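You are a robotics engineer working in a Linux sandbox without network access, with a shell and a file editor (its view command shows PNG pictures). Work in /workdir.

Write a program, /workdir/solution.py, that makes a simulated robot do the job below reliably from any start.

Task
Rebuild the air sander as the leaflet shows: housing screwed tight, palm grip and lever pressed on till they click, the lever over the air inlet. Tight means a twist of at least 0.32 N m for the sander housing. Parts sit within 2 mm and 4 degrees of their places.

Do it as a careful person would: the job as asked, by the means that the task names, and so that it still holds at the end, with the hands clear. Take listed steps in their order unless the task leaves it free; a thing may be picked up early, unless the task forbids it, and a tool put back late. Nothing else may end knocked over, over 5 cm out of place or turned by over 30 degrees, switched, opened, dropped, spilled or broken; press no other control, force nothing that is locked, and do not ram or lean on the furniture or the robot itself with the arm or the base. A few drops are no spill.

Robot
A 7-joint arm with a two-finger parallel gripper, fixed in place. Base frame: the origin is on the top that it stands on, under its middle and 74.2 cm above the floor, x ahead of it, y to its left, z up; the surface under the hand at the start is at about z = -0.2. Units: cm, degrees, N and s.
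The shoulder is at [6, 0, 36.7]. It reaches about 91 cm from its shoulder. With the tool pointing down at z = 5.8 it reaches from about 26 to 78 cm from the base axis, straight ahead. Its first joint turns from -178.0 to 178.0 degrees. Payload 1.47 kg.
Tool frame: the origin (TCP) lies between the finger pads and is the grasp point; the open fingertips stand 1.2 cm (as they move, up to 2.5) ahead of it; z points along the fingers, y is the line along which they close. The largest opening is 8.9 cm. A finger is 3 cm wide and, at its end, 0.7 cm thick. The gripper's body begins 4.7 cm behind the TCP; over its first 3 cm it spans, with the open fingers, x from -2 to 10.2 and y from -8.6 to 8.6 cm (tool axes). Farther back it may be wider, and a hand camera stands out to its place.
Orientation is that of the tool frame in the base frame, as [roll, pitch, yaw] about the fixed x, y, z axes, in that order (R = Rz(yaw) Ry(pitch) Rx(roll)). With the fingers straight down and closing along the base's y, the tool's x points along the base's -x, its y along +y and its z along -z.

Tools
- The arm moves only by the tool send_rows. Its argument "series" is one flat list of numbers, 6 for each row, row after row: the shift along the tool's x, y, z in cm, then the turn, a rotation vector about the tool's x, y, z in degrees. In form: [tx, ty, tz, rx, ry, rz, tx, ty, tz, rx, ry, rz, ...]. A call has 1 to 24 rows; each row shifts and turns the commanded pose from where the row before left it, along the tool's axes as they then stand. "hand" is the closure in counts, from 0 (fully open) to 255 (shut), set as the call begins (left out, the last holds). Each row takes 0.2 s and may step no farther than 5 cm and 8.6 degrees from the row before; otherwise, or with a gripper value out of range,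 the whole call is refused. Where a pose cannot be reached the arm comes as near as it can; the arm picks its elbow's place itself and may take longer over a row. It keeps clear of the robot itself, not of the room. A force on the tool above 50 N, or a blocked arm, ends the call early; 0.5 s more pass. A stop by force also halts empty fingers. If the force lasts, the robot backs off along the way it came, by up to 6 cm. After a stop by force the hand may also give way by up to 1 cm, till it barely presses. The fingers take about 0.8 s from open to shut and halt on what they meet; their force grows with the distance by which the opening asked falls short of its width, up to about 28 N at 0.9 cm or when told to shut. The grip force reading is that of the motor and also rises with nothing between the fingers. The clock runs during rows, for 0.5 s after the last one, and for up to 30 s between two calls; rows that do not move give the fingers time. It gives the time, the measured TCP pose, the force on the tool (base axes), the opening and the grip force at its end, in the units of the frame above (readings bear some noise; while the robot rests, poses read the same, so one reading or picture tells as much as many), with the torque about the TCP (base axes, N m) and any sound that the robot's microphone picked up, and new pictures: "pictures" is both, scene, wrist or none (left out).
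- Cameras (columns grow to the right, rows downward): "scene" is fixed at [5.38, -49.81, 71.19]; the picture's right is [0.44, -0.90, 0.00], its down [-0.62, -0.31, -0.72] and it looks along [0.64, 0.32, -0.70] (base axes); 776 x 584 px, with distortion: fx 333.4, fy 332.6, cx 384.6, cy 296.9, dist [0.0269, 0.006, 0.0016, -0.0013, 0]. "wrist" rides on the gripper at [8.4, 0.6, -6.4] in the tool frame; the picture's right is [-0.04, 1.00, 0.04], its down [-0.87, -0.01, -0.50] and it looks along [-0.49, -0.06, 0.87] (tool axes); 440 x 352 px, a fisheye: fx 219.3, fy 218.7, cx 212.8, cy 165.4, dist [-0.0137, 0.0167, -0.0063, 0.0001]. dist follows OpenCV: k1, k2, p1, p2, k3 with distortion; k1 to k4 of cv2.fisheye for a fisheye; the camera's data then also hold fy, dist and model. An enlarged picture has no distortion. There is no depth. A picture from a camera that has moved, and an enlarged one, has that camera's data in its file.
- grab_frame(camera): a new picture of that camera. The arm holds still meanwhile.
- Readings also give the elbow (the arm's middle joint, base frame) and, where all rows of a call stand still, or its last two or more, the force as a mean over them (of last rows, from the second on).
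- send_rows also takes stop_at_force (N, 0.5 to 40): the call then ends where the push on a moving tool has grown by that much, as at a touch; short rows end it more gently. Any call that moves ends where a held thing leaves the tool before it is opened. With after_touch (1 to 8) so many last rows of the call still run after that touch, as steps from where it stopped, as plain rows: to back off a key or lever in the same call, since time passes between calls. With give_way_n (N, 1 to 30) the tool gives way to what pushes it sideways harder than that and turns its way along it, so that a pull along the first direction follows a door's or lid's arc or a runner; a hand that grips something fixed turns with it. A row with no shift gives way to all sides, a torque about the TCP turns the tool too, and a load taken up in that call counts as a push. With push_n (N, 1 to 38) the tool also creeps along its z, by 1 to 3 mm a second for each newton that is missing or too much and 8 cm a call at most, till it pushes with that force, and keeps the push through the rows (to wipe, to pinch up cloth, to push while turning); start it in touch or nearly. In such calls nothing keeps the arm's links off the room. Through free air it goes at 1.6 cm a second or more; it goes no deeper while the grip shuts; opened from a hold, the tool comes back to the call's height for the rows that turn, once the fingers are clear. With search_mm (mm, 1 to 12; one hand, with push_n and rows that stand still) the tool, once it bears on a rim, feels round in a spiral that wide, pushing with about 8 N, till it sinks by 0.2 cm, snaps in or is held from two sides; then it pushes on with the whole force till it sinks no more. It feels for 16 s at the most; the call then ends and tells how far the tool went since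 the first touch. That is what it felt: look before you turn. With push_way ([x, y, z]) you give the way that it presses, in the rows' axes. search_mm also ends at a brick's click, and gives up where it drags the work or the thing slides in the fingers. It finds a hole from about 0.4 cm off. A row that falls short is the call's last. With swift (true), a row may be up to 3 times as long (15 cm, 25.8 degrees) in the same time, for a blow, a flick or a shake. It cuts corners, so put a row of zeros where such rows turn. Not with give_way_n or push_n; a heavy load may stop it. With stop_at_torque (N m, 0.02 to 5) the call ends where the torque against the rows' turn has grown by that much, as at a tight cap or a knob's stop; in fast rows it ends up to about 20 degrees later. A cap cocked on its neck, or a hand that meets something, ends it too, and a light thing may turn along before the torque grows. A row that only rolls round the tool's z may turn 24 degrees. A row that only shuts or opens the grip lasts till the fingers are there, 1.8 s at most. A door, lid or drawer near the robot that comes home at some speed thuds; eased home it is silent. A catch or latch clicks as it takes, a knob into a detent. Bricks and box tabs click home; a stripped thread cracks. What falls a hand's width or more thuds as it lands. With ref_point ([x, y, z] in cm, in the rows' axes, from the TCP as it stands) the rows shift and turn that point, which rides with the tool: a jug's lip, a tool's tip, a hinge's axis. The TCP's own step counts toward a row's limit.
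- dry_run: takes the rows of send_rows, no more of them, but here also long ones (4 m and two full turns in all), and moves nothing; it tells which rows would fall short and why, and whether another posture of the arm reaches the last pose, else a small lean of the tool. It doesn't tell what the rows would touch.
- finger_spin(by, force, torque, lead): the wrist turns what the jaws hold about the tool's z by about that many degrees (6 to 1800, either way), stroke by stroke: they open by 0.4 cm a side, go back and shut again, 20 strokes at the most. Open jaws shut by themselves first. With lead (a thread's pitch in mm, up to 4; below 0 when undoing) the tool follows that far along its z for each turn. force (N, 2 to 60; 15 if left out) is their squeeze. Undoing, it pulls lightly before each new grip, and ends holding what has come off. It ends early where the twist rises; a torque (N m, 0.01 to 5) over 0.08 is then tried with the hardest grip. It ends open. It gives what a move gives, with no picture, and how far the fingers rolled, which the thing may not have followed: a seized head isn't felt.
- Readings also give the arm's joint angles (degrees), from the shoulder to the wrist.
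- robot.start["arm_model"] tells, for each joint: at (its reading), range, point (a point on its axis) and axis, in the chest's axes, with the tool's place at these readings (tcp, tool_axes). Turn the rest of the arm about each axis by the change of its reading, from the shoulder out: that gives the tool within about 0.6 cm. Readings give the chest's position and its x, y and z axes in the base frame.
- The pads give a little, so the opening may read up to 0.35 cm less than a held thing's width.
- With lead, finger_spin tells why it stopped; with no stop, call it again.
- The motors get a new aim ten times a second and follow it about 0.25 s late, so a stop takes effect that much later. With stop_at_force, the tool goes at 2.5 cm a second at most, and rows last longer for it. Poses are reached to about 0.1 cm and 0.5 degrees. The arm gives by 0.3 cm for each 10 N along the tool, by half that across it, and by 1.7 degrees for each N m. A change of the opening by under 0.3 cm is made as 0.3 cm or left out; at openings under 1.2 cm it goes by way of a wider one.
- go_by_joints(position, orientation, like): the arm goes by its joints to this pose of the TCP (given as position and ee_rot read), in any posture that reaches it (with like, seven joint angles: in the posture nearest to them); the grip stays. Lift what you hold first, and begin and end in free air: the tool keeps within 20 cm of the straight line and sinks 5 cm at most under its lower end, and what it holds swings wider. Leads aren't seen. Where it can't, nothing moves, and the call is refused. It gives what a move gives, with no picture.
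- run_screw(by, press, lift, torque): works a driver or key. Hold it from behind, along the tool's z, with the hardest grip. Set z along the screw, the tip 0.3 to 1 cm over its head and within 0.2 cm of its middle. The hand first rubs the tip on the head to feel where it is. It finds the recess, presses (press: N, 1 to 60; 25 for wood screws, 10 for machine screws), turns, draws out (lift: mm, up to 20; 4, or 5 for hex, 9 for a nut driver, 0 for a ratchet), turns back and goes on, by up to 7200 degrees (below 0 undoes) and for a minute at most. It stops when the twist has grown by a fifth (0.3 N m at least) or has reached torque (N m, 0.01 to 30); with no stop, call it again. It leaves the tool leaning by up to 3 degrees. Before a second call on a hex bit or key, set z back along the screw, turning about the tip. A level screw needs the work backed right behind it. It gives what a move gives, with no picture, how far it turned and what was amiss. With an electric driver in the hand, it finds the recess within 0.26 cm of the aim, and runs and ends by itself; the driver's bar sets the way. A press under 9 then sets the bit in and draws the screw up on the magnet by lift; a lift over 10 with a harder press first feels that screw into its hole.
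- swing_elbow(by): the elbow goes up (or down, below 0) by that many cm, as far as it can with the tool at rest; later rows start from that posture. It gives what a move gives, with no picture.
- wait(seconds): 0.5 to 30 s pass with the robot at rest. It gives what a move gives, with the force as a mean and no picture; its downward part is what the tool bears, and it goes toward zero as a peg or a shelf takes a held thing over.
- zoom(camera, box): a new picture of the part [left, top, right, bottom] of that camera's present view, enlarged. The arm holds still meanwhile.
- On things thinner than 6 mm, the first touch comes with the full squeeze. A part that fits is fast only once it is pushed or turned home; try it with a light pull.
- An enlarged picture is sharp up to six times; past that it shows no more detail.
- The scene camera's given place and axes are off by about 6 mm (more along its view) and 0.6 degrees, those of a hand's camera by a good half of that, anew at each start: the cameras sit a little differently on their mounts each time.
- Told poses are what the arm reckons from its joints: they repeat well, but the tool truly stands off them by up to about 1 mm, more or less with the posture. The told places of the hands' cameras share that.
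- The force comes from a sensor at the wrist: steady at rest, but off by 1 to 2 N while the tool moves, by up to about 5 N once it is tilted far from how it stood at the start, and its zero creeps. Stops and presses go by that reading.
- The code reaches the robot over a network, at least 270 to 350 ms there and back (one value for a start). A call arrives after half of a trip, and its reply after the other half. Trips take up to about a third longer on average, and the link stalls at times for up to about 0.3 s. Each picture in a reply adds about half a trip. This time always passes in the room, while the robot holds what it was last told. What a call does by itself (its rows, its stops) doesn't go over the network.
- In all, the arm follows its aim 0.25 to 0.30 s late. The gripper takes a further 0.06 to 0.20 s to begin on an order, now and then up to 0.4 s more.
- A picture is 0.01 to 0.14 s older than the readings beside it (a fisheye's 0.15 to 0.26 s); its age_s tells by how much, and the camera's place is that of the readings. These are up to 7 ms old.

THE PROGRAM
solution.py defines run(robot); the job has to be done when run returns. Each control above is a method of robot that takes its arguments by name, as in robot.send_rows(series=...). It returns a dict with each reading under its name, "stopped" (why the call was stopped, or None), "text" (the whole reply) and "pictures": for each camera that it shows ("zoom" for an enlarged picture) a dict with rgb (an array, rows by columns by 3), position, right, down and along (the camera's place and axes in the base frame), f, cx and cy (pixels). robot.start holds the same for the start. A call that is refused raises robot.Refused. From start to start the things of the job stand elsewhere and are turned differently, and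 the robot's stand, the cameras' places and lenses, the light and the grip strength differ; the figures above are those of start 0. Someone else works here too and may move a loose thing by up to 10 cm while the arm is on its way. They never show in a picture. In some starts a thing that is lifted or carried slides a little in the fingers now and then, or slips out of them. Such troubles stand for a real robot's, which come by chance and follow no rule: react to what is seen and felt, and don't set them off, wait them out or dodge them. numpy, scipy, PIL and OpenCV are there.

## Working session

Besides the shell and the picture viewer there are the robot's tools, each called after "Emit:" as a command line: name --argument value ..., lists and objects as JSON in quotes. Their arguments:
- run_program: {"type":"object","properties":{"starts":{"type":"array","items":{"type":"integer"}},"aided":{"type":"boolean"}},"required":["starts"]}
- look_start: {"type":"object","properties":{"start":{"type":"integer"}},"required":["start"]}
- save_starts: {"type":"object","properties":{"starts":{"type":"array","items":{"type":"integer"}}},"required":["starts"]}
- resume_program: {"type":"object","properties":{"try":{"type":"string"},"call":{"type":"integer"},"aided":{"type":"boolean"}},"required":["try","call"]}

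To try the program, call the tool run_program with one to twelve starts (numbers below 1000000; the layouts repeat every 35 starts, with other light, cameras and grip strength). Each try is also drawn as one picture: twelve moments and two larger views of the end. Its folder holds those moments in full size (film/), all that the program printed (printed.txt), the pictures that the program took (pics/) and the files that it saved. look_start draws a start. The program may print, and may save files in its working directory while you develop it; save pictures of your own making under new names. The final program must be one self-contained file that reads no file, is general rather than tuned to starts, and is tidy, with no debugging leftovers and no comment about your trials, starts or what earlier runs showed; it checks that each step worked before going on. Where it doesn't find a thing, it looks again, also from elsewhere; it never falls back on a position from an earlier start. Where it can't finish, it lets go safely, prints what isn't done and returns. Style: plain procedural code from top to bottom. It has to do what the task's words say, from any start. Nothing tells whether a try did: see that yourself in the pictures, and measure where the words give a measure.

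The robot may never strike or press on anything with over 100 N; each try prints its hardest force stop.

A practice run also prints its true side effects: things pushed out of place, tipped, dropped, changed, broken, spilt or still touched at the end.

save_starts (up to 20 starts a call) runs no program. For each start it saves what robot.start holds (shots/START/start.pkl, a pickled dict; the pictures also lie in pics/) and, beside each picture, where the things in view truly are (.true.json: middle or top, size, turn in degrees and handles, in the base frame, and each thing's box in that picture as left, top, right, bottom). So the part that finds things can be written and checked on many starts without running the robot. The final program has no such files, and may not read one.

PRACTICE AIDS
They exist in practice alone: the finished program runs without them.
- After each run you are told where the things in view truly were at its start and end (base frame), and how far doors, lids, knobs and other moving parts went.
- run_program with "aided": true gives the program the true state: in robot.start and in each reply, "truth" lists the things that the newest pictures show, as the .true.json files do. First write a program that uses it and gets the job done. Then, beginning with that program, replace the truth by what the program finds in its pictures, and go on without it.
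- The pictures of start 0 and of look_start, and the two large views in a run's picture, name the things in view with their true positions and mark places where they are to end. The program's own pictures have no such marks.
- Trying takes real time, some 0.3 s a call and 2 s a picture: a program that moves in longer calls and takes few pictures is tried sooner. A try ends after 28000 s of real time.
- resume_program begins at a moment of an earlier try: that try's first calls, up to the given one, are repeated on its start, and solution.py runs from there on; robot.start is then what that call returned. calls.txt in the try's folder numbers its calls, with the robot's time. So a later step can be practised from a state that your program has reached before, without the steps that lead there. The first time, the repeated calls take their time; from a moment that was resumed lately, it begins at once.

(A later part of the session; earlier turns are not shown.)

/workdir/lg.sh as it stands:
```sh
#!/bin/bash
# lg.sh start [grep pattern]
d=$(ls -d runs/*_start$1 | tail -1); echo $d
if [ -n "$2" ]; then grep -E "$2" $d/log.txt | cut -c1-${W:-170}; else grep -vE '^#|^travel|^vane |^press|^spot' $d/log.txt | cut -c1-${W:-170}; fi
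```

```bash
cd /workdir; python3 dev/sum.py 027; for s in 215 218; do W=150 ./lg.sh $s '^fix|^coarse|^fine|^touch|REF'; W=150 ./lg.sh $s '^travel' | tail -9; done
```

```text
210 L0 Not done: housing |LB i =-0.01|LEP nogrip i =0.01|R i =0.02|C mv20 aside aside aside i =-0.00|V i i i i mv0 i|UEP i =0.01|SB i =-0.01|H
211 L1 Not done: putting the vane holder back |LB i =-0.03|LEP i =-0.01|R i =-0.02|C i =-0.02|V i i mv10 i i i|UEP i =-0.03|SB i =0.01|H i =-0.04 0.490|PG mv10 i =-0.04  snap|L i++++++ =-0.06  snap|PTVHB mv0 mv0 mv0
213 L3 The sander is rebuilt. REF#2 REF#3 REF#4 REF#5 REF#6 REF#7 REF#8|LB i =-0.01|LEP i =0.01|R i =-0.01|C i =-0.01|V i i i i i|UEP i =-0.01|SB i =0.03|H i =0.03 0.450|PG i SLIP#624 =-0.04  snap|L mv20 i++++ =-0.00  snap|PTVHB
214 L4 Not done: housing |LB mv30 i =-0.00|LEP i =0.01|R i =0.00|C i =-0.00|V i i i i mv0 i|UEP i =-0.01|SB i =0.02|H s s s s s
215 L5 Not done: finding the fixture |FTF
216 L6 The sander is rebuilt. |LB i =-0.02|LEP i =0.02|R i =-0.01|C i =-0.01|V i i i i i|UEP i =-0.02|SB i =0.02|H i =0.01 0.470|PG mv30 i =-0.15  snap|L i++++++ =-0.00  snap|PTVHB
217 L7 The sander is rebuilt. |LB i =-0.03|LEP i =-0.01|R i =-0.02|C i =-0.03|V s s s s s s s s s s s s s s s s s s s REF#308 REF#309 REF#310 s REF#312 REF#313 REF#314 s i i i i i|UEP i =-0.01|SB mv20 i =0.00|H mv10 mv0 i =0.00 0.500|PG i =-0.01  snap|L mv10 i++++++++++ aside i++ =-0.04  snap|PTVHB
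218 L8 Not done: finding the fixture |FTF
219 L9 Not done: housing |LB i =-0.00|LEP i++ =0.02|R i++ =-0.00|C i =0.01|V i i+ i i mv0 i|UEP mv10 i =-0.03|SB mv20 i =0.01|H REF#558 REF#559 REF#560 REF#579 REF#580 REF#581 REF#600 REF#601 REF#602 REF#621 REF#622 REF#623 REF#642 REF#643 REF#644 REF#663 REF#664 REF#665 REF#684 REF#685 REF#686 REF#705 REF#706 REF#707
220 L10 The sander is rebuilt. |LB i =-0.01|LEP mv30 gone i =0.03|R SLIP#212 nogrip i =-0.01|C mv40 i =0.01|V i i i i i|UEP i =-0.03|SB i =0.03|H i =0.00 0.490|PG i =-0.01  snap|L i++++++++++ aside i++++++++++ aside i++++++ =-0.02  snap|PTVHB
runs/027_start215
fixture [43.391 38.123  0.7  ] 0.867
fixture [43.791 37.923  0.7  ] 0.865
coarse [-0.189 -0.05  -0.157  0.025  0.009 43.416 37.22  -0.521  1.015] 18.448
fine [-0.178 -0.082 -0.173  0.089  0.006 43.421 37.221 -0.527  1.013] 0.853
travel [37.912 31.414 26.   ] ends [14.756 14.837] gap 2.000 via 0
travel [41.094 46.268 15.5  ] ends [14.785  5.813] gap 2.000 via 0
travel [43.791 37.923 14.5  ] ends [5.767 2.841] gap 2.000 via 0
travel [43.791 37.923 14.5  ] ends [2.846 2.841] gap 2.000 via 0
travel [37.912 31.414 15.5  ] ends [2.759 5.813] gap 2.000 via 0
travel [52.367 36.086 24.   ] ends [ 5.795 13.087] gap 2.000 via 0
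travel [52.367 36.086 15.5  ] ends [13.102  5.813] gap 2.000 via 0
travel [43.791 37.923 14.5  ] ends [5.924 2.841] gap 2.000 via 0
travel [39.226 32.443 36.651] ends [ 2.874 14.197] gap 2.000 via 0
runs/027_start218
fixture [39.44 35.62  0.7 ] 0.893
fixture [40.24 35.22  0.7 ] 0.908
coarse [-0.137 -0.411 -0.579  3.415 -5.639 39.599 34.78  -0.525  1.076] 10.465
fine [-0.143 -0.414 -0.58   3.502 -5.806 39.602 34.781 -0.756  1.083] 0.534
travel [34.172 28.986 26.   ] ends [12.994 12.322] gap 2.000 via 0
travel [37.875 43.592 15.5  ] ends [12.391  5.948] gap 2.000 via 0
travel [40.24 35.22 14.5 ] ends [5.962 2.851] gap 2.000 via 0
travel [40.24 35.22 14.5 ] ends [2.867 2.851] gap 2.000 via 0
travel [34.172 28.986 15.5  ] ends [2.835 5.948] gap 2.000 via 0
travel [48.673 33.082 24.   ] ends [ 5.866 13.155] gap 2.000 via 0
travel [48.673 33.082 15.5  ] ends [13.105  5.948] gap 2.000 via 0
travel [40.24 35.22 14.5 ] ends [5.899 2.851] gap 2.000 via 0
travel [35.265 30.299 36.288] ends [ 2.73 12.39] gap 2.000 via 0
```

```bash
cd /workdir && for s in 211 213 216 217 220; do W=150 ./lg.sh $s '^inlet|^in hand lever' ; ./lg.sh $s '^insert lever' | awk '{printf "%s%s%s ",$3,$4,$5}'; echo; done; W=150 ./lg.sh 210 'cylinder|housing|nogrip'; W=150 ./lg.sh 214 housing; W=150 ./lg.sh 217 'holder' | head -5;  W=400 ./lg.sh 213 '^#[1-3] |^#9 ';  W=400 ./lg.sh 219 '^#55[78] '; W=400 ./lg.sh 217 '^#308 '; W=130 ./lg.sh 211 . | sed -n '/putting the/,$p' | grep -v pic | sed -n '8,32p'
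```

```text
runs/027_start211
inlet 0.378 140.000 TRUE err [0.8 0.9 0.8] yaw -3 tilt 0
in hand lever 0.839 d [-2.9  0.1  1.9] axis [0.8 0.1] TRUE err [-2.   1.5 -1.2] yaw 0 tilt 0
 10.701(0,0) 10.749(0.08,0) 10.712(-0.08,0) 10.721(0,0.07) 10.731(0,-0.07) 10.731(0.16,0) 10.646(-0.16,0) 
runs/027_start213
inlet 0.375 144.000 TRUE err [ 0.1  0.4 -0.2] yaw 0 tilt 0
in hand lever 0.820 d [-0.1  0.   1. ] axis [0.2 0. ] TRUE err [ 0.5 -0.5 -0.4] yaw -0 tilt 0
 10.807(0,0) 10.863(0.08,0) 10.826(-0.08,0) 10.844(0,0.07) 10.460(0,-0.07) 
runs/027_start216
inlet 0.441 116.000 TRUE err [-0.7  0.4  0.7] yaw 1 tilt 0
in hand lever 0.816 d [-1.2 -0.6  1.2] axis [ 0.6 -0.1] TRUE err [ 0.1 -1.1 -0.8] yaw 1 tilt 0
 10.804(0,0) 10.851(0.08,0) 10.737(-0.08,0) 10.813(0,0.07) 10.775(0,-0.07) 10.870(0.16,0) 10.424(-0.16,0) 
runs/027_start217
inlet 0.441 -76.000 TRUE err [0.8 0.5 0.9] yaw 3 tilt 0
in hand lever 0.828 d [-1.3  0.3  1.8] axis [1.7 0.1] TRUE err [-0.8  1.3 -1.3] yaw -0 tilt 0
in hand lever 0.833 d [-1.3  0.   2. ] axis [ 1.3 -0.1] TRUE err [ 0.4  1.1 -1.6] yaw 1 tilt 0
 10.773(0,0) 10.773(0.08,0) 10.783(-0.08,0) 10.783(0,0.07) 10.783(0,-0.07) 10.773(0.16,0) 10.744(-0.16,0) 10.764(0.09,0.09) 10.744(0.09,-0.09) 10.744(-0.09,0.09) 10.734(-0.09,-0.09) 10.777(0,0) 10.768(0.08,0) 10.670(-0.08,0) 
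runs/027_start220
inlet 0.378 84.000 TRUE err [-0.4  0.1  0.3] yaw -2 tilt 0
in hand lever 0.783 d [-0.3 -0.2  1.2] axis [1.3 0. ] TRUE err [-0.9 -0.9 -0.3] yaw -1 tilt 0
in hand lever 0.777 d [-1.5 -0.9  2.7] axis [ 2.3 -0.3] TRUE err [-1.5 -1.2 -0.7] yaw 1 tilt 1
in hand lever 0.759 d [-1.2 -0.4  1.9] axis [1.1 1.1] TRUE err [-0.9 -0.3 -0.5] yaw -1 tilt 0
 10.804(0,0) 10.850(0.08,0) 10.786(-0.08,0) 10.850(0,0.07) 10.822(0,-0.07) 10.831(0.16,0) 10.703(-0.16,0) 10.850(0.09,0.09) 10.831(0.09,-0.09) 10.786(-0.09,0.09) 10.758(-0.09,-0.09) 10.830(0,0) 10.839(0.08,0) 10.803(-0.08,0) 10.848(0,0.07) 10.839(0,-0.07) 10.839(0.16,0) 10.775(-0.16,0) 10.820(0.09,0.09) 10.830(0.09,-0.09) 10.821(-0.09,0.09) 10.748(-0.09,-0.09) 10.814(0,0) 10.832(0.08,0) 10.741(-0.08,0) 10.823(0,0.07) 10.832(0,-0.07) 10.823(0.16,0) 10.384(-0.16,0) 
runs/027_start210
EV nogrip
===== cylinder
#224 pic 43 zoom cylinder
spot cylinder 0.667
#225 pic 44 zoom cylinder
#228 pic 45 zoom cylinder
inspect cylinder 0.750 [23.95   4.671 -0.001] 0.533 TRUE err [0.6 0.8 1.4] yaw 5 tilt 0
move cylinder cost 20.000 opening 6.854
#231 pic 46 zoom cylinder
again cylinder 0.667 [ 0.159  0.091 -0.   ] 0.004
#244 pic 47 zoom cylinder
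spot cylinder 0.879
#245 pic 48 zoom cylinder
#248 pic 49 zoom cylinder
inspect cylinder 0.502 [34.616  4.357  0.   ] 0.357 TRUE err [ 0.2 -0.4  1.4] yaw -105 tilt 0
#251 pic 50 zoom cylinder
again cylinder 0.490 [0.019 0.056 0.   ] 0.002
#260 pic 51 zoom cylinder
in hand cylinder 0.240 d [-0.   0.1 -0.9] axis [ 1.9 -0.7] TRUE err [1.  0.3 2.6] yaw -57 tilt 0
#270 pic 52 zoom cylinder
spot cylinder 0.879
#271 pic 53 zoom cylinder
#274 pic 54 zoom cylinder
inspect cylinder 0.598 [34.827  4.366  0.43 ] 0.600 TRUE err [ 1.2 -0.3  5.7] yaw -23 tilt 0
#277 pic 55 zoom cylinder
again cylinder 0.708 [ 0.039  0.075 -0.   ] 0.006
#286 pic 56 zoom cylinder
in hand cylinder 0.206 d [11.6 -1.4 -8.5] axis [ 0.  -0.1] TRUE err [12.6 -2.9  9.8] yaw 27 tilt 0
#296 pic 57 zoom cylinder
spot cylinder 0.885
#297 pic 58 zoom cylinder
#300 pic 59 zoom cylinder
inspect cylinder 0.534 [34.791  4.378  0.001] 0.243 TRUE err [ 0.9 -0.2  1.4] yaw -101 tilt 0
#303 pic 60 zoom cylinder
again cylinder 0.531 [ 0.039  0.039 -0.   ] 0.003
#312 pic 61 zoom cylinder
in hand cylinder 0.290 d [-2.8 -1.5  0.3] axis [6.6 2.9] TRUE err [-0.4  1.6  1. ] yaw -102 tilt 0
#322 pic 62 zoom cylinder
spot cylinder 0.867
#323 pic 63 zoom cylinder
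#326 pic 64 zoom cylinder
inspect cylinder 0.648 [34.759  4.472 -0.005] 0.329 TRUE err [ 0.5 -0.2  1.3] yaw -10 tilt 0
#329 pic 65 zoom cylinder
again cylinder 0.708 [ 0.065  0.044 -0.   ] 0.004
#338 pic 66 zoom cylinder
in hand cylinder 0.730 d [-0.2 -0.2  0.1] axis [ 0.8 -0.5] TRUE err [1.  0.8 0.9] yaw 24 tilt 0
insert cylinder 5.283 (0, 0)
press cylinder -0.002 [ 0.  -0.1  0.2]
RESULT cylinder -0.002 
===== housing
#614 pic 113 zoom housing
spot housing 0.552
#615 pic 114 zoom housing
runs/027_start214
===== housing
#514 pic 94 zoom housing
#517 pic 95 zoom housing
#520 pic 96 zoom housing
#524 pic 97 zoom housing
#527 pic 98 zoom housing
#530 pic 99 zoom housing
spot housing 0.683
#531 pic 100 zoom housing
runs/027_start217
spot holder 0.560
inspect holder 0.984 [21.006 27.911  0.146] 0.874 TRUE err [1.1 0.2 2.4] yaw -0 tilt 0
spot holder 0.566
inspect holder 0.991 [20.973 27.883  0.11 ] 0.924 TRUE err [ 0.8 -0.1  2.1] yaw -0 tilt 0
runs/027_start213
#1 1.2 send [37.55, -2.33, 42.0] F [0.0, -0.4, 0.0] Tz -0.010 w 8.880  
#2 REFUSED go_by_joints {'position': [39.19128980761508, 5.2836196469078445, 44.23669080645562], 'orientation': [-173.95464544527164, 4.800150607012616, -120.07461576972865], 'like': [-39.477970268302975, -43.41247145862335, 32.474999999999994, 129.47679100637666, 24.71111995234795, 82.0821865947837, 105.10627598727382]} it found no way there; nothing moved
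#3 REFUSED go_by_joints {'position': [39.95216706013957, 6.08851376608812, 45.058587629544526], 'orientation': [-174.9847847517059, 8.421661172792692, -105.65479042321329], 'like': [-42.38923280988461, -41.22994269063485, 32.474999999999994, 126.78811331696193, 29.249448827411744, 84.86921428722151, 88.70116391917367]} it found no way there; nothing moved
#9 6.3 go_b [41.63, 0.86, 45.49] F [-0.3, -0.5, 0.0] Tz 0.000 w 8.880 [-44 -37  28 126  27  81  72] 
runs/027_start219
#557 904.3 send [69.51, 3.32, 8.4] F [0.4, 3.0, -1.8] Tz -0.330 w 5.480  
#558 REFUSED go_by_joints {'position': [64.21969986207624, 2.263726978490956, 7.4259496267167036], 'orientation': [179.7, 40.199999999999996, 135.5], 'like': [8.221617995264115, 39.84969300839983, 0.0, 111.37415712624917, -87.61510249482913, 30.715678809605425, -47.811449337619706]} it found no way there; nothing moved
runs/027_start217
#308 REFUSED go_by_joints {'position': [-23.079930483812632, 33.89791086874064, 36.85261573143307], 'orientation': [180.0, -18.0, 130.15056724356324], 'like': [130.7013498472109, -18.539796952441744, 0.0, 134.77907336394998, -0.23549458641581034, 45.75346306448603, 0.6859200367715346]} it found no way there; nothing moved
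#744 1234.5 go_b [28.29, -27.92, 18.69] F [0.1, -0.8, 0.0] Tz 0.020 w 8.840 [-52 -13   0 162  55  18 -82] 
#745 1237.2 go_b [25.12, -27.03, 17.03] F [0.1, -0.4, 0.0] Tz 0.010 w 8.840 [ -56  -14    0  166  110   20 -163] 
#746 1238.6 wait [25.13, -27.03, 17.03] F [0.1, -0.4, 0.0] Tz 0.000 w 8.840  
inspect holder 0.932 [ 36.939 -33.267   0.008] 1.258 TRUE err [0.3 0.3 1.2] yaw 0 tilt 0
move holder cost 0.000 opening 6.952
travel [ 36.927 -33.268   6.274] ends [2.679 2.292] gap 2.000 via 0
#748 1241.5 go_b [31.49, -30.59, 13.2] F [0.0, -0.3, -0.6] Tz -0.010 w 8.840 [ -53    7    1  149   55   20 -158] 
#749 1243.7 go_b [36.89, -33.27, 6.2] F [-0.3, 0.0, -0.7] Tz -0.020 w 8.840 [ -47   28    0  131    0   21 -152] 
#750 1245.0 wait [36.91, -33.27, 6.21] F [-0.1, -0.1, -0.8] Tz -0.020 w 8.840  
again holder 0.983
#752 1247.1 send [36.91, -33.26, 5.32] F [-0.1, 0.0, -0.3] Tz -0.020 w 6.970 {'hand': 55} 
#753 1249.8 send [36.93, -33.31, 1.8] F [-0.1, -0.3, -0.5] Tz -0.020 w 6.970 {'stop_at_force': 4} 
#754 1252.1 send [36.93, -33.31, 1.82] F [0.1, -0.5, -0.5] Tz -0.010 w 4.370 {'hand': 255} 
#755 1253.6 send [36.92, -33.3, 2.98] F [-0.1, -0.3, -1.1] Tz -0.020 w 4.370  
#756 1255.1 send [36.9, -33.27, 6.3] F [-0.2, 0.0, -0.7] Tz -0.030 w 4.370  
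travel [ 66.021 -38.836   6.32 ] ends [  4.406 -99.   ] gap -99.200 via 0
travel [ 65.957 -38.78    6.32 ] ends [  4.406 -99.   ] gap -99.200 via 0
#757 1260.1 send [36.88, -33.27, 1.82] F [0.1, -0.5, -0.5] Tz -0.030 w 4.370 {'stop_at_force': 3} stopped in row 20: TOUCH
#758 1262.2 send [36.95, -33.32, 1.82] F [0.0, 0.1, -0.5] Tz -0.020 w 5.590 {'hand': 95} 
#759 1264.0 send [36.91, -33.23, 8.54] F [-0.1, -0.6, -0.6] Tz -0.030 w 5.590  
#760 1265.7 send [36.92, -33.27, 8.56] F [-0.1, -0.5, -0.4] Tz -0.020 w 8.890 {'hand': 0} 
travel [ 32.623 -28.61   21.179] ends [3.112 5.927] gap 2.000 via 0
#761 1269.8 go_b [32.66, -28.64, 21.11] F [-0.3, -0.6, -0.7] Tz 0.010 w 8.890 [-48 -12   2 159   2  16  -1] 
#762 1271.1 wait [32.66, -28.65, 21.1] F [-0.1, -0.7, -0.6] Tz 0.010 w 8.890  
spot holder 0.590
```

```bash
cd /workdir && ls && wc -l src/*.py && cat src/p0_head.py src/p1_arm.py
```

```text
build.py
dev
ed.py
last.sh
lg.sh
pics
runs
sheet.py
shots
solution.py
src
start0
v
   47 src/dev.py
   72 src/p0_head.py
  257 src/p1_arm.py
  227 src/p2_cam.py
  153 src/p3_room.py
  184 src/p4_parts.py
  194 src/p5_handle.py
  319 src/p6_job.py
   28 src/x_collect.py
 1481 total
"""Rebuilds the air sander on its fixture.

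Lengths are in cm and angles in degrees. A pose is a 4 x 4 matrix in the base
frame. A part's own frame has its origin in the middle of its underside, with z
up. Part sizes are nominal; their common scale is measured on the fixture.
"""
from collections import namedtuple

import cv2
import numpy as np
from numpy.linalg import inv, norm
from scipy import ndimage
from scipy.optimize import least_squares
from scipy.spatial.transform import Rotation

# A bar has half its length along x, and half its width as its radius; a round part has no length.
# The face is what shows in the part's colour from above, as rings and boxes.
Part = namedtuple("Part", "length radius height colour face")
PARTS = {
    "large bearing": Part(0, 1.206, 0.844, "blue", [(0.69, 1.0)]),
    "lower plate": Part(0, 2.32, 1.48, "grey", [(0.51, 2.32)]),
    "rotor": Part(0, 1.527, 1.82, "black", [(0, 1.53)]),
    "cylinder": Part(0, 2.09, 1.86, "grey", [(1.78, 2.05)]),
    "vane": Part(0.398, 0.144, 1.786, "brown", [(-0.4, 0.4, -0.15, 0.15)]),
    "holder": Part(7.42, 2.04, 1.015, "warm", [(-7.42, 7.42, -2.04, 2.04)]),
    "upper plate": Part(0, 2.32, 1.2, "warm", [(0.51, 2.32)]),
    "small bearing": Part(0, 1.02, 0.844, "red", [(0.68, 0.82)]),
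    "housing": Part(0, 2.698, 7.56, "orange", [(0.6, 2.7), (2.6, 4.3, -0.7, 0.7)]),
    "palm grip": Part(0, 2.69, 1.2, "black", [(0.79, 2.69)]),
    "lever": Part(3.5, 0.74, 0.97, "grey", [(-3.4, 3.4, -0.7, 0.7)]),
}

# Heights of a part's underside over the table: where it meets the work, below which it has
# entered, and at home. Then how far up the part the fingertips hold it, and their opening to press.
Seat = namedtuple("Seat", "meets entered home hold astride")
SEATS = {
    "large bearing": Seat(8.69, 8.58, 4.06, 0.15, 1.3),
    "lower plate": Seat(7.6, 7.4, 4.06, 0.3, 3.7),
    "rotor": Seat(8.69, 8.2, 5.28, 0.7, 1.3),
    "cylinder": Seat(7.12, 5.42, 5.28, 0.7, 3.2),
    "vane": Seat(7.12, 6.7, 5.28, 1.06, 1.3),
    "upper plate": Seat(8.69, 7.7, 6.88, 0.3, 2.4),
    "small bearing": Seat(8.69, 8.58, 7.64, 0.15, 1.3),
    "housing": Seat(8.69, 4.3, 3.35, 3.6, 0),
    "palm grip": Seat(10.9, 9.9, 9.12, 0.3, 2.4),
    "lever": Seat(10.9, 10.7, 10.38, 0.2, 0),
}

SHAFT_TOP = 8.69
SOCKET = -1.5  # along the lever, whose thin end is at +x
VANE_PITCH = 2.79
TIGHT, AMPLY_TIGHT = 0.32, 0.44  # N m

# Where a part that catches is tried next, along and across the fingers' width.
FEELING = [(0, 0), (0.08, 0), (-0.08, 0), (0, 0.07), (0, -0.07), (0.16, 0), (-0.16, 0),
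           (0.09, 0.09), (0.09, -0.09), (-0.09, 0.09), (-0.09, -0.09)]

# Colour steps across an edge, from outside to inside.
ANY, DARK, LIGHT = (0, 0, 0), (-0.5, -0.5, -0.5), (0.33, 0.33, 0.33)
BLUE, RED, WARM, GREY = (-0.7, 0, 0.7), (0.8, -0.5, -0.3), (1, -0.7, -0.3), (1, -1.6, 1)

WIDEST = 8.88
HOVER = 4.5
SURVEY_DISTANCE = 46
LOOK_DISTANCE = 30
ROOM_HEIGHT = 30  # nothing on the table is taken to be taller
ROOM_CELL = 1.0

arm = {}    # the robot, its last readings and the commanded pose
world = {}  # everything that has been measured


# ---------------------------------------------------------------- geometry

def shift(x, y, z):
    pose = np.eye(4)
    pose[:3, 3] = x, y, z
    return pose


def spin(axes, degrees):
    pose = np.eye(4)
    pose[:3, :3] = Rotation.from_euler(axes, degrees, degrees=True).as_matrix()
    return pose


def moved(x):
    """The pose for three shifts and a rotation vector."""
    pose = shift(*x[:3])
    pose[:3, :3] = Rotation.from_rotvec(x[3:6], degrees=True).as_matrix()
    return pose


def above(pose, height):
    return shift(0, 0, height) @ pose


def carried(pose, points):
    return np.asarray(points) @ pose[:3, :3].T + pose[:3, 3]


def wrap(degrees, period=360):
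    return (degrees + period / 2) % period - period / 2


def direction(vector):
    return np.degrees(np.arctan2(vector[..., 1], vector[..., 0]))


def bearing(point):
    """The direction in which a point lies from the arm's first joint."""
    return direction(point - arm["shoulder"])


def reach(point):
    return norm((point - arm["shoulder"])[..., :2], axis=-1)


def heading_of(pose):
    return direction(pose[..., :3, 0])


def lean(pose):
    return np.degrees(np.arccos(np.clip(pose[2, 2], -1, 1)))


def pointing_down(heading, tilt=0, roll=0):
    """Fingers down with the camera's side toward heading; a tilt swings the fingertips that way."""
    return spin("z", heading) @ spin("x", 180 + roll) @ spin("y", tilt)


# ---------------------------------------------------------------- the arm's shape and reach

def fingertip(opening):
    """How far the fingertips stand ahead of the TCP."""
    return np.sqrt(5.5 ** 2 - (opening / 2 - 0.9) ** 2) - 3


def forward(joints):
    """Tool poses, joint axes and points on those axes, for rows of joint angles."""
    model = arm["model"]
    pose = np.tile(shift(*arm["chest"]), (len(joints), 1, 1))
    axes, points = [], []
    for axis, point, angles in zip(model["axis"], model["point"], (joints - model["at"]).T):
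        axes.append(pose[:, :3, :3] @ axis)
        points.append(pose[:, :3, :3] @ point + pose[:, :3, 3])
        turn = Rotation.from_rotvec(np.outer(angles, axis) / norm(axis), degrees=True).as_matrix()
        pose[:, :3, :3] = pose[:, :3, :3] @ turn
        pose[:, :3, 3] = points[-1] - pose[:, :3, :3] @ point
    tool = shift(*model["tcp"])
    tool[:3, :3] = np.transpose(model["tool_axes"])
    return pose @ tool, np.stack(axes, 1), np.stack(points, 1)


def postures(poses, like=None):
    """Joint angles for tool poses, NaN where out of reach. The elbow stays up, or as in like."""
    poses = np.array(poses)
    low, high = np.transpose(arm["model"]["range"]) + [[3], [-3]]
    low[1], low[3], high[3] = -40, 48, 174
    joints = np.tile([0., 20, 0, 115, 0, 40, 0] if like is None else like, (len(poses), 1))
    if like is None:
        joints[:, 0] = bearing(poses[:, :3, 3] - 25 * poses[:, :3, 2])
        joints[:, 6] = wrap(joints[:, 0] - direction(poses[:, :3, 1]) - 90)
    for _ in range(30):
        now, axes, points = forward(joints)
        turn = Rotation.from_matrix(poses[:, :3, :3] @ now[:, :3, :3].swapaxes(1, 2))
        error = np.c_[(poses - now)[:, :3, 3] / 30, turn.as_rotvec()]
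        rates = np.dstack([np.cross(axes, now[:, None, :3, 3] - points) / 30, axes])
        rates[:, 2] = 0
        pull = np.linalg.solve(rates.swapaxes(1, 2) @ rates + 1e-3 * np.eye(6), error[..., None])
        step = np.degrees(rates @ pull)[..., 0]
        joints += step / np.maximum(1, abs(step).max(1, keepdims=True) / 20)
        joints[:, :6] = np.clip(joints, low, high)[:, :6]
    joints[:, 6] = wrap(joints[:, 6])
    joints[(norm(error, axis=1) > 2e-3) | (abs(joints[:, 6]) > high[6])] = np.nan
    return joints


def hand_balls(opening):
    """Balls (x, y, z, radius) in the tool frame that cover the hand."""
    tip, half = fingertip(opening), opening / 2
    x, y, z = arm["camera"][:3, 3]
    balls = [(0, 0, -10, 4.3), (0, 0, -14.5, 4.8), (0, 0, -19, 5.2), (0, 0, -24, 6),
             (-3.8, 0, -9.3, 2.5), (-3.8, 0, -11.5, 2.5), (5, 0, -10, 3)]
    for side in (-1, 1):
        balls += [(along, side * (half + 0.35), tip - back, 0.35)
                  for along in (-1.15, 0, 1.15) for back in (0.35, 1.6, 3.2)]
        balls += [(0, side * (half + out), tip - back, size)
                  for out, back, size in ((0.8, 1.8, 0.8), (1.3, 3.8, 1.4), (2.0, 6.0, 1.9))]
        balls += [(0, side * (half + 2.4), -6, 2.4), (0, side * 1.8, -7, 2.6),
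                  (x, y + side, z - 0.7, 2.7)]
    return np.array(balls)


def clearance(joints, opening, skip=(), load=()):
    """For rows of joint angles, the least gap between the arm with its load and anything else."""
    gap = np.full(len(joints), -99.0)
    valid = ~np.isnan(joints[:, 0])
    if not valid.any():
        return gap
    poses, _, points = forward(joints[valid])
    balls = np.vstack([hand_balls(opening), *load])
    forearm = np.stack([points[:, 5] + share * (points[:, 3] - points[:, 5])
                        for share in (0, 0.25, 0.5)], 1)
    at = np.hstack([balls[:, :3] @ poses[:, :3, :3].swapaxes(1, 2) + poses[:, None, :3, 3], forearm])
    size = np.r_[balls[:, 3], 6, 6.5, 6.5]
    free = (distance_to_things(at, skip) - size).min(1)
    floor = (at[..., 2] - size).min(1) - world["table"]
    gap[valid] = np.where(floor < 0, floor - 5, free)
    return gap


def distance_to_things(at, skip=()):
    """From points to the bulky things and to the blocks that stand for all the others.

    A block is x, y, heading, half length, half width, rounding and top.
    """
    x, y, heading, length, width, rounding, top = np.transpose(
        [block for name, group in world["blocks"].items() if name not in skip for block in group])
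    local = (at[..., :1] - x + 1j * (at[..., 1:2] - y)) * np.exp(-1j * np.radians(heading))
    beside = np.hypot((abs(local.real) - length).clip(0), (abs(local.imag) - width).clip(0))
    small = np.hypot((beside - rounding).clip(0), (at[..., 2:] - top).clip(0)).min(-1)
    if "room" not in world:
        return np.minimum(small, at[..., 2] - ROOM_HEIGHT)
    cells = np.moveaxis((at - world["floor"][0, 0]) / ROOM_CELL, -1, 0)
    return np.minimum(small, ndimage.map_coordinates(world["room"], cells, order=1, mode="nearest"))


def room_at(poses, opening, skip=()):
    """The clearance at each of some tool poses, for an arm that comes down to it from above."""
    gaps = clearance(postures([*poses, *above(np.array(poses), HOVER)]), opening, skip)
    return gaps.reshape(2, -1).min(0)


# ---------------------------------------------------------------- moving

def note(reply):
    """Keeps the readings of a reply."""
    arm["pose"] = shift(*reply["position"]) @ spin("xyz", reply["ee_rot"])
    arm["joints"] = np.array(reply["joint angles"], float)
    arm["width"] = reply["width"]
    arm["force"] = np.array(reply["ft_force"], float)
    arm["twist"] = reply["torque"][2]
    arm["steady"] = False
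    if "heard" in reply["text"]:
        arm["heard"] += reply["text"].split("heard", 1)[1]
    if "the measured one" in reply["text"] or "out of reach" in reply["text"]:
        arm["aim"] = arm["pose"]
    return reply


def send(rows, **options):
    return note(arm["robot"].send_rows(series=np.ravel(rows).astype(float).tolist(), **options))


def slide(way, step=2.0, **options):
    """Shifts the commanded pose along a straight way. False if something stopped it."""
    start, way = arm["aim"], np.array(way, float)
    count = int(np.clip(np.ceil(norm(way) / step), 1, 24))
    arm["aim"] = shift(*way) @ start
    reply = send([np.r_[way @ start[:3, :3] / count, 0, 0, 0]] * count, **options)
    if reply["stopped"] and arm["aim"] is not arm["pose"]:
        share = (arm["pose"] - start)[:3, 3] @ way / max(way @ way, 1e-6)
        arm["aim"] = shift(*(np.clip(share, 0, 1) * way)) @ start
    return not reply["stopped"]


def rise(height, step=2.0, **options):
    return slide([0, 0, height], step, **options)


def counts(opening):
    return int(np.clip(round(255 * (1 - opening / WIDEST)), 0, 255))


def set_opening(opening):
    if abs(opening - arm["width"]) > 0.1:
        send(np.zeros((2, 6)), hand=counts(opening))


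def swing(goal, joints):
    """One move by the joints. True if the arm arrived."""
    angles = Rotation.from_matrix(goal[:3, :3]).as_euler("xyz", degrees=True)
    try:
        reply = arm["robot"].go_by_joints(position=goal[:3, 3].tolist(), orientation=angles.tolist(),
                                          like=joints.tolist())
    except arm["robot"].Refused:
        return False
    arm["aim"] = goal
    return not note(reply)["stopped"]


def drawn_back(pose, height):
    """A pose raised to at least that height and drawn toward the middle of the arm's range."""
    place = pose[:3, 3]
    up = max(0, world["table"] + height - place[2])
    outward = np.clip(np.clip(reach(place), 32, 62) - reach(place), -0.6 * up, 0.6 * up)
    return shift(*carried(spin("z", bearing(place)), [outward, 0, up])) @ pose


def travel(goal, skip=()):
    """Goes through free air to a pose, by the lowest way that is clear. True if it arrived."""
    start, last = arm["joints"], postures([goal])[0]
    ends = clearance(np.array([start, last]), arm["width"], skip, arm["load"])
    wanted = min(2.0, ends.min() - 0.2)
    routes = []
    for height in (0, 9, 14, 19, 26, 36, 48, 56):
        out, back = drawn_back(arm["pose"], height), drawn_back(goal, height)
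        stops = np.array([start, postures([out], start)[0], postures([back])[0], last])
        stops = stops[~np.isnan(stops[:, 0]) | [False, False, False, True]]
        path = np.vstack([np.linspace(a, b, 30) for a, b in zip(stops, stops[1:])])
        sink = min(arm["pose"][2, 3], goal[2, 3]) - forward(np.nan_to_num(path))[0][:, 2, 3].min()
        gap = clearance(path, arm["width"], skip, arm["load"]).min()
        routes.append((min(gap, wanted) - 0.01 * (sink > 1), -height, stops))
        if routes[-1][0] >= wanted:
            break
    gap, _, stops = max(routes, key=lambda route: route[:2])
    log("travel", goal[:3, 3], "ends", ends, "gap", gap, "via", -_)  #D
    if gap < min(0, ends[0] - 0.3):
        return False
    for a, b in zip(stops, stops[1:]):
        pieces = int(np.ceil((abs(b - a) / [40, 50, 40, 70, 60, 60, 400]).max()))
        for joints in np.linspace(a, b, pieces + 1)[1:]:
            if min(abs(joints - arm["joints"]).max(), abs(joints - last).max()) > 1:
                if not swing(forward(joints[None])[0][0], joints):
                    return False
    return swing(goal, last)
```

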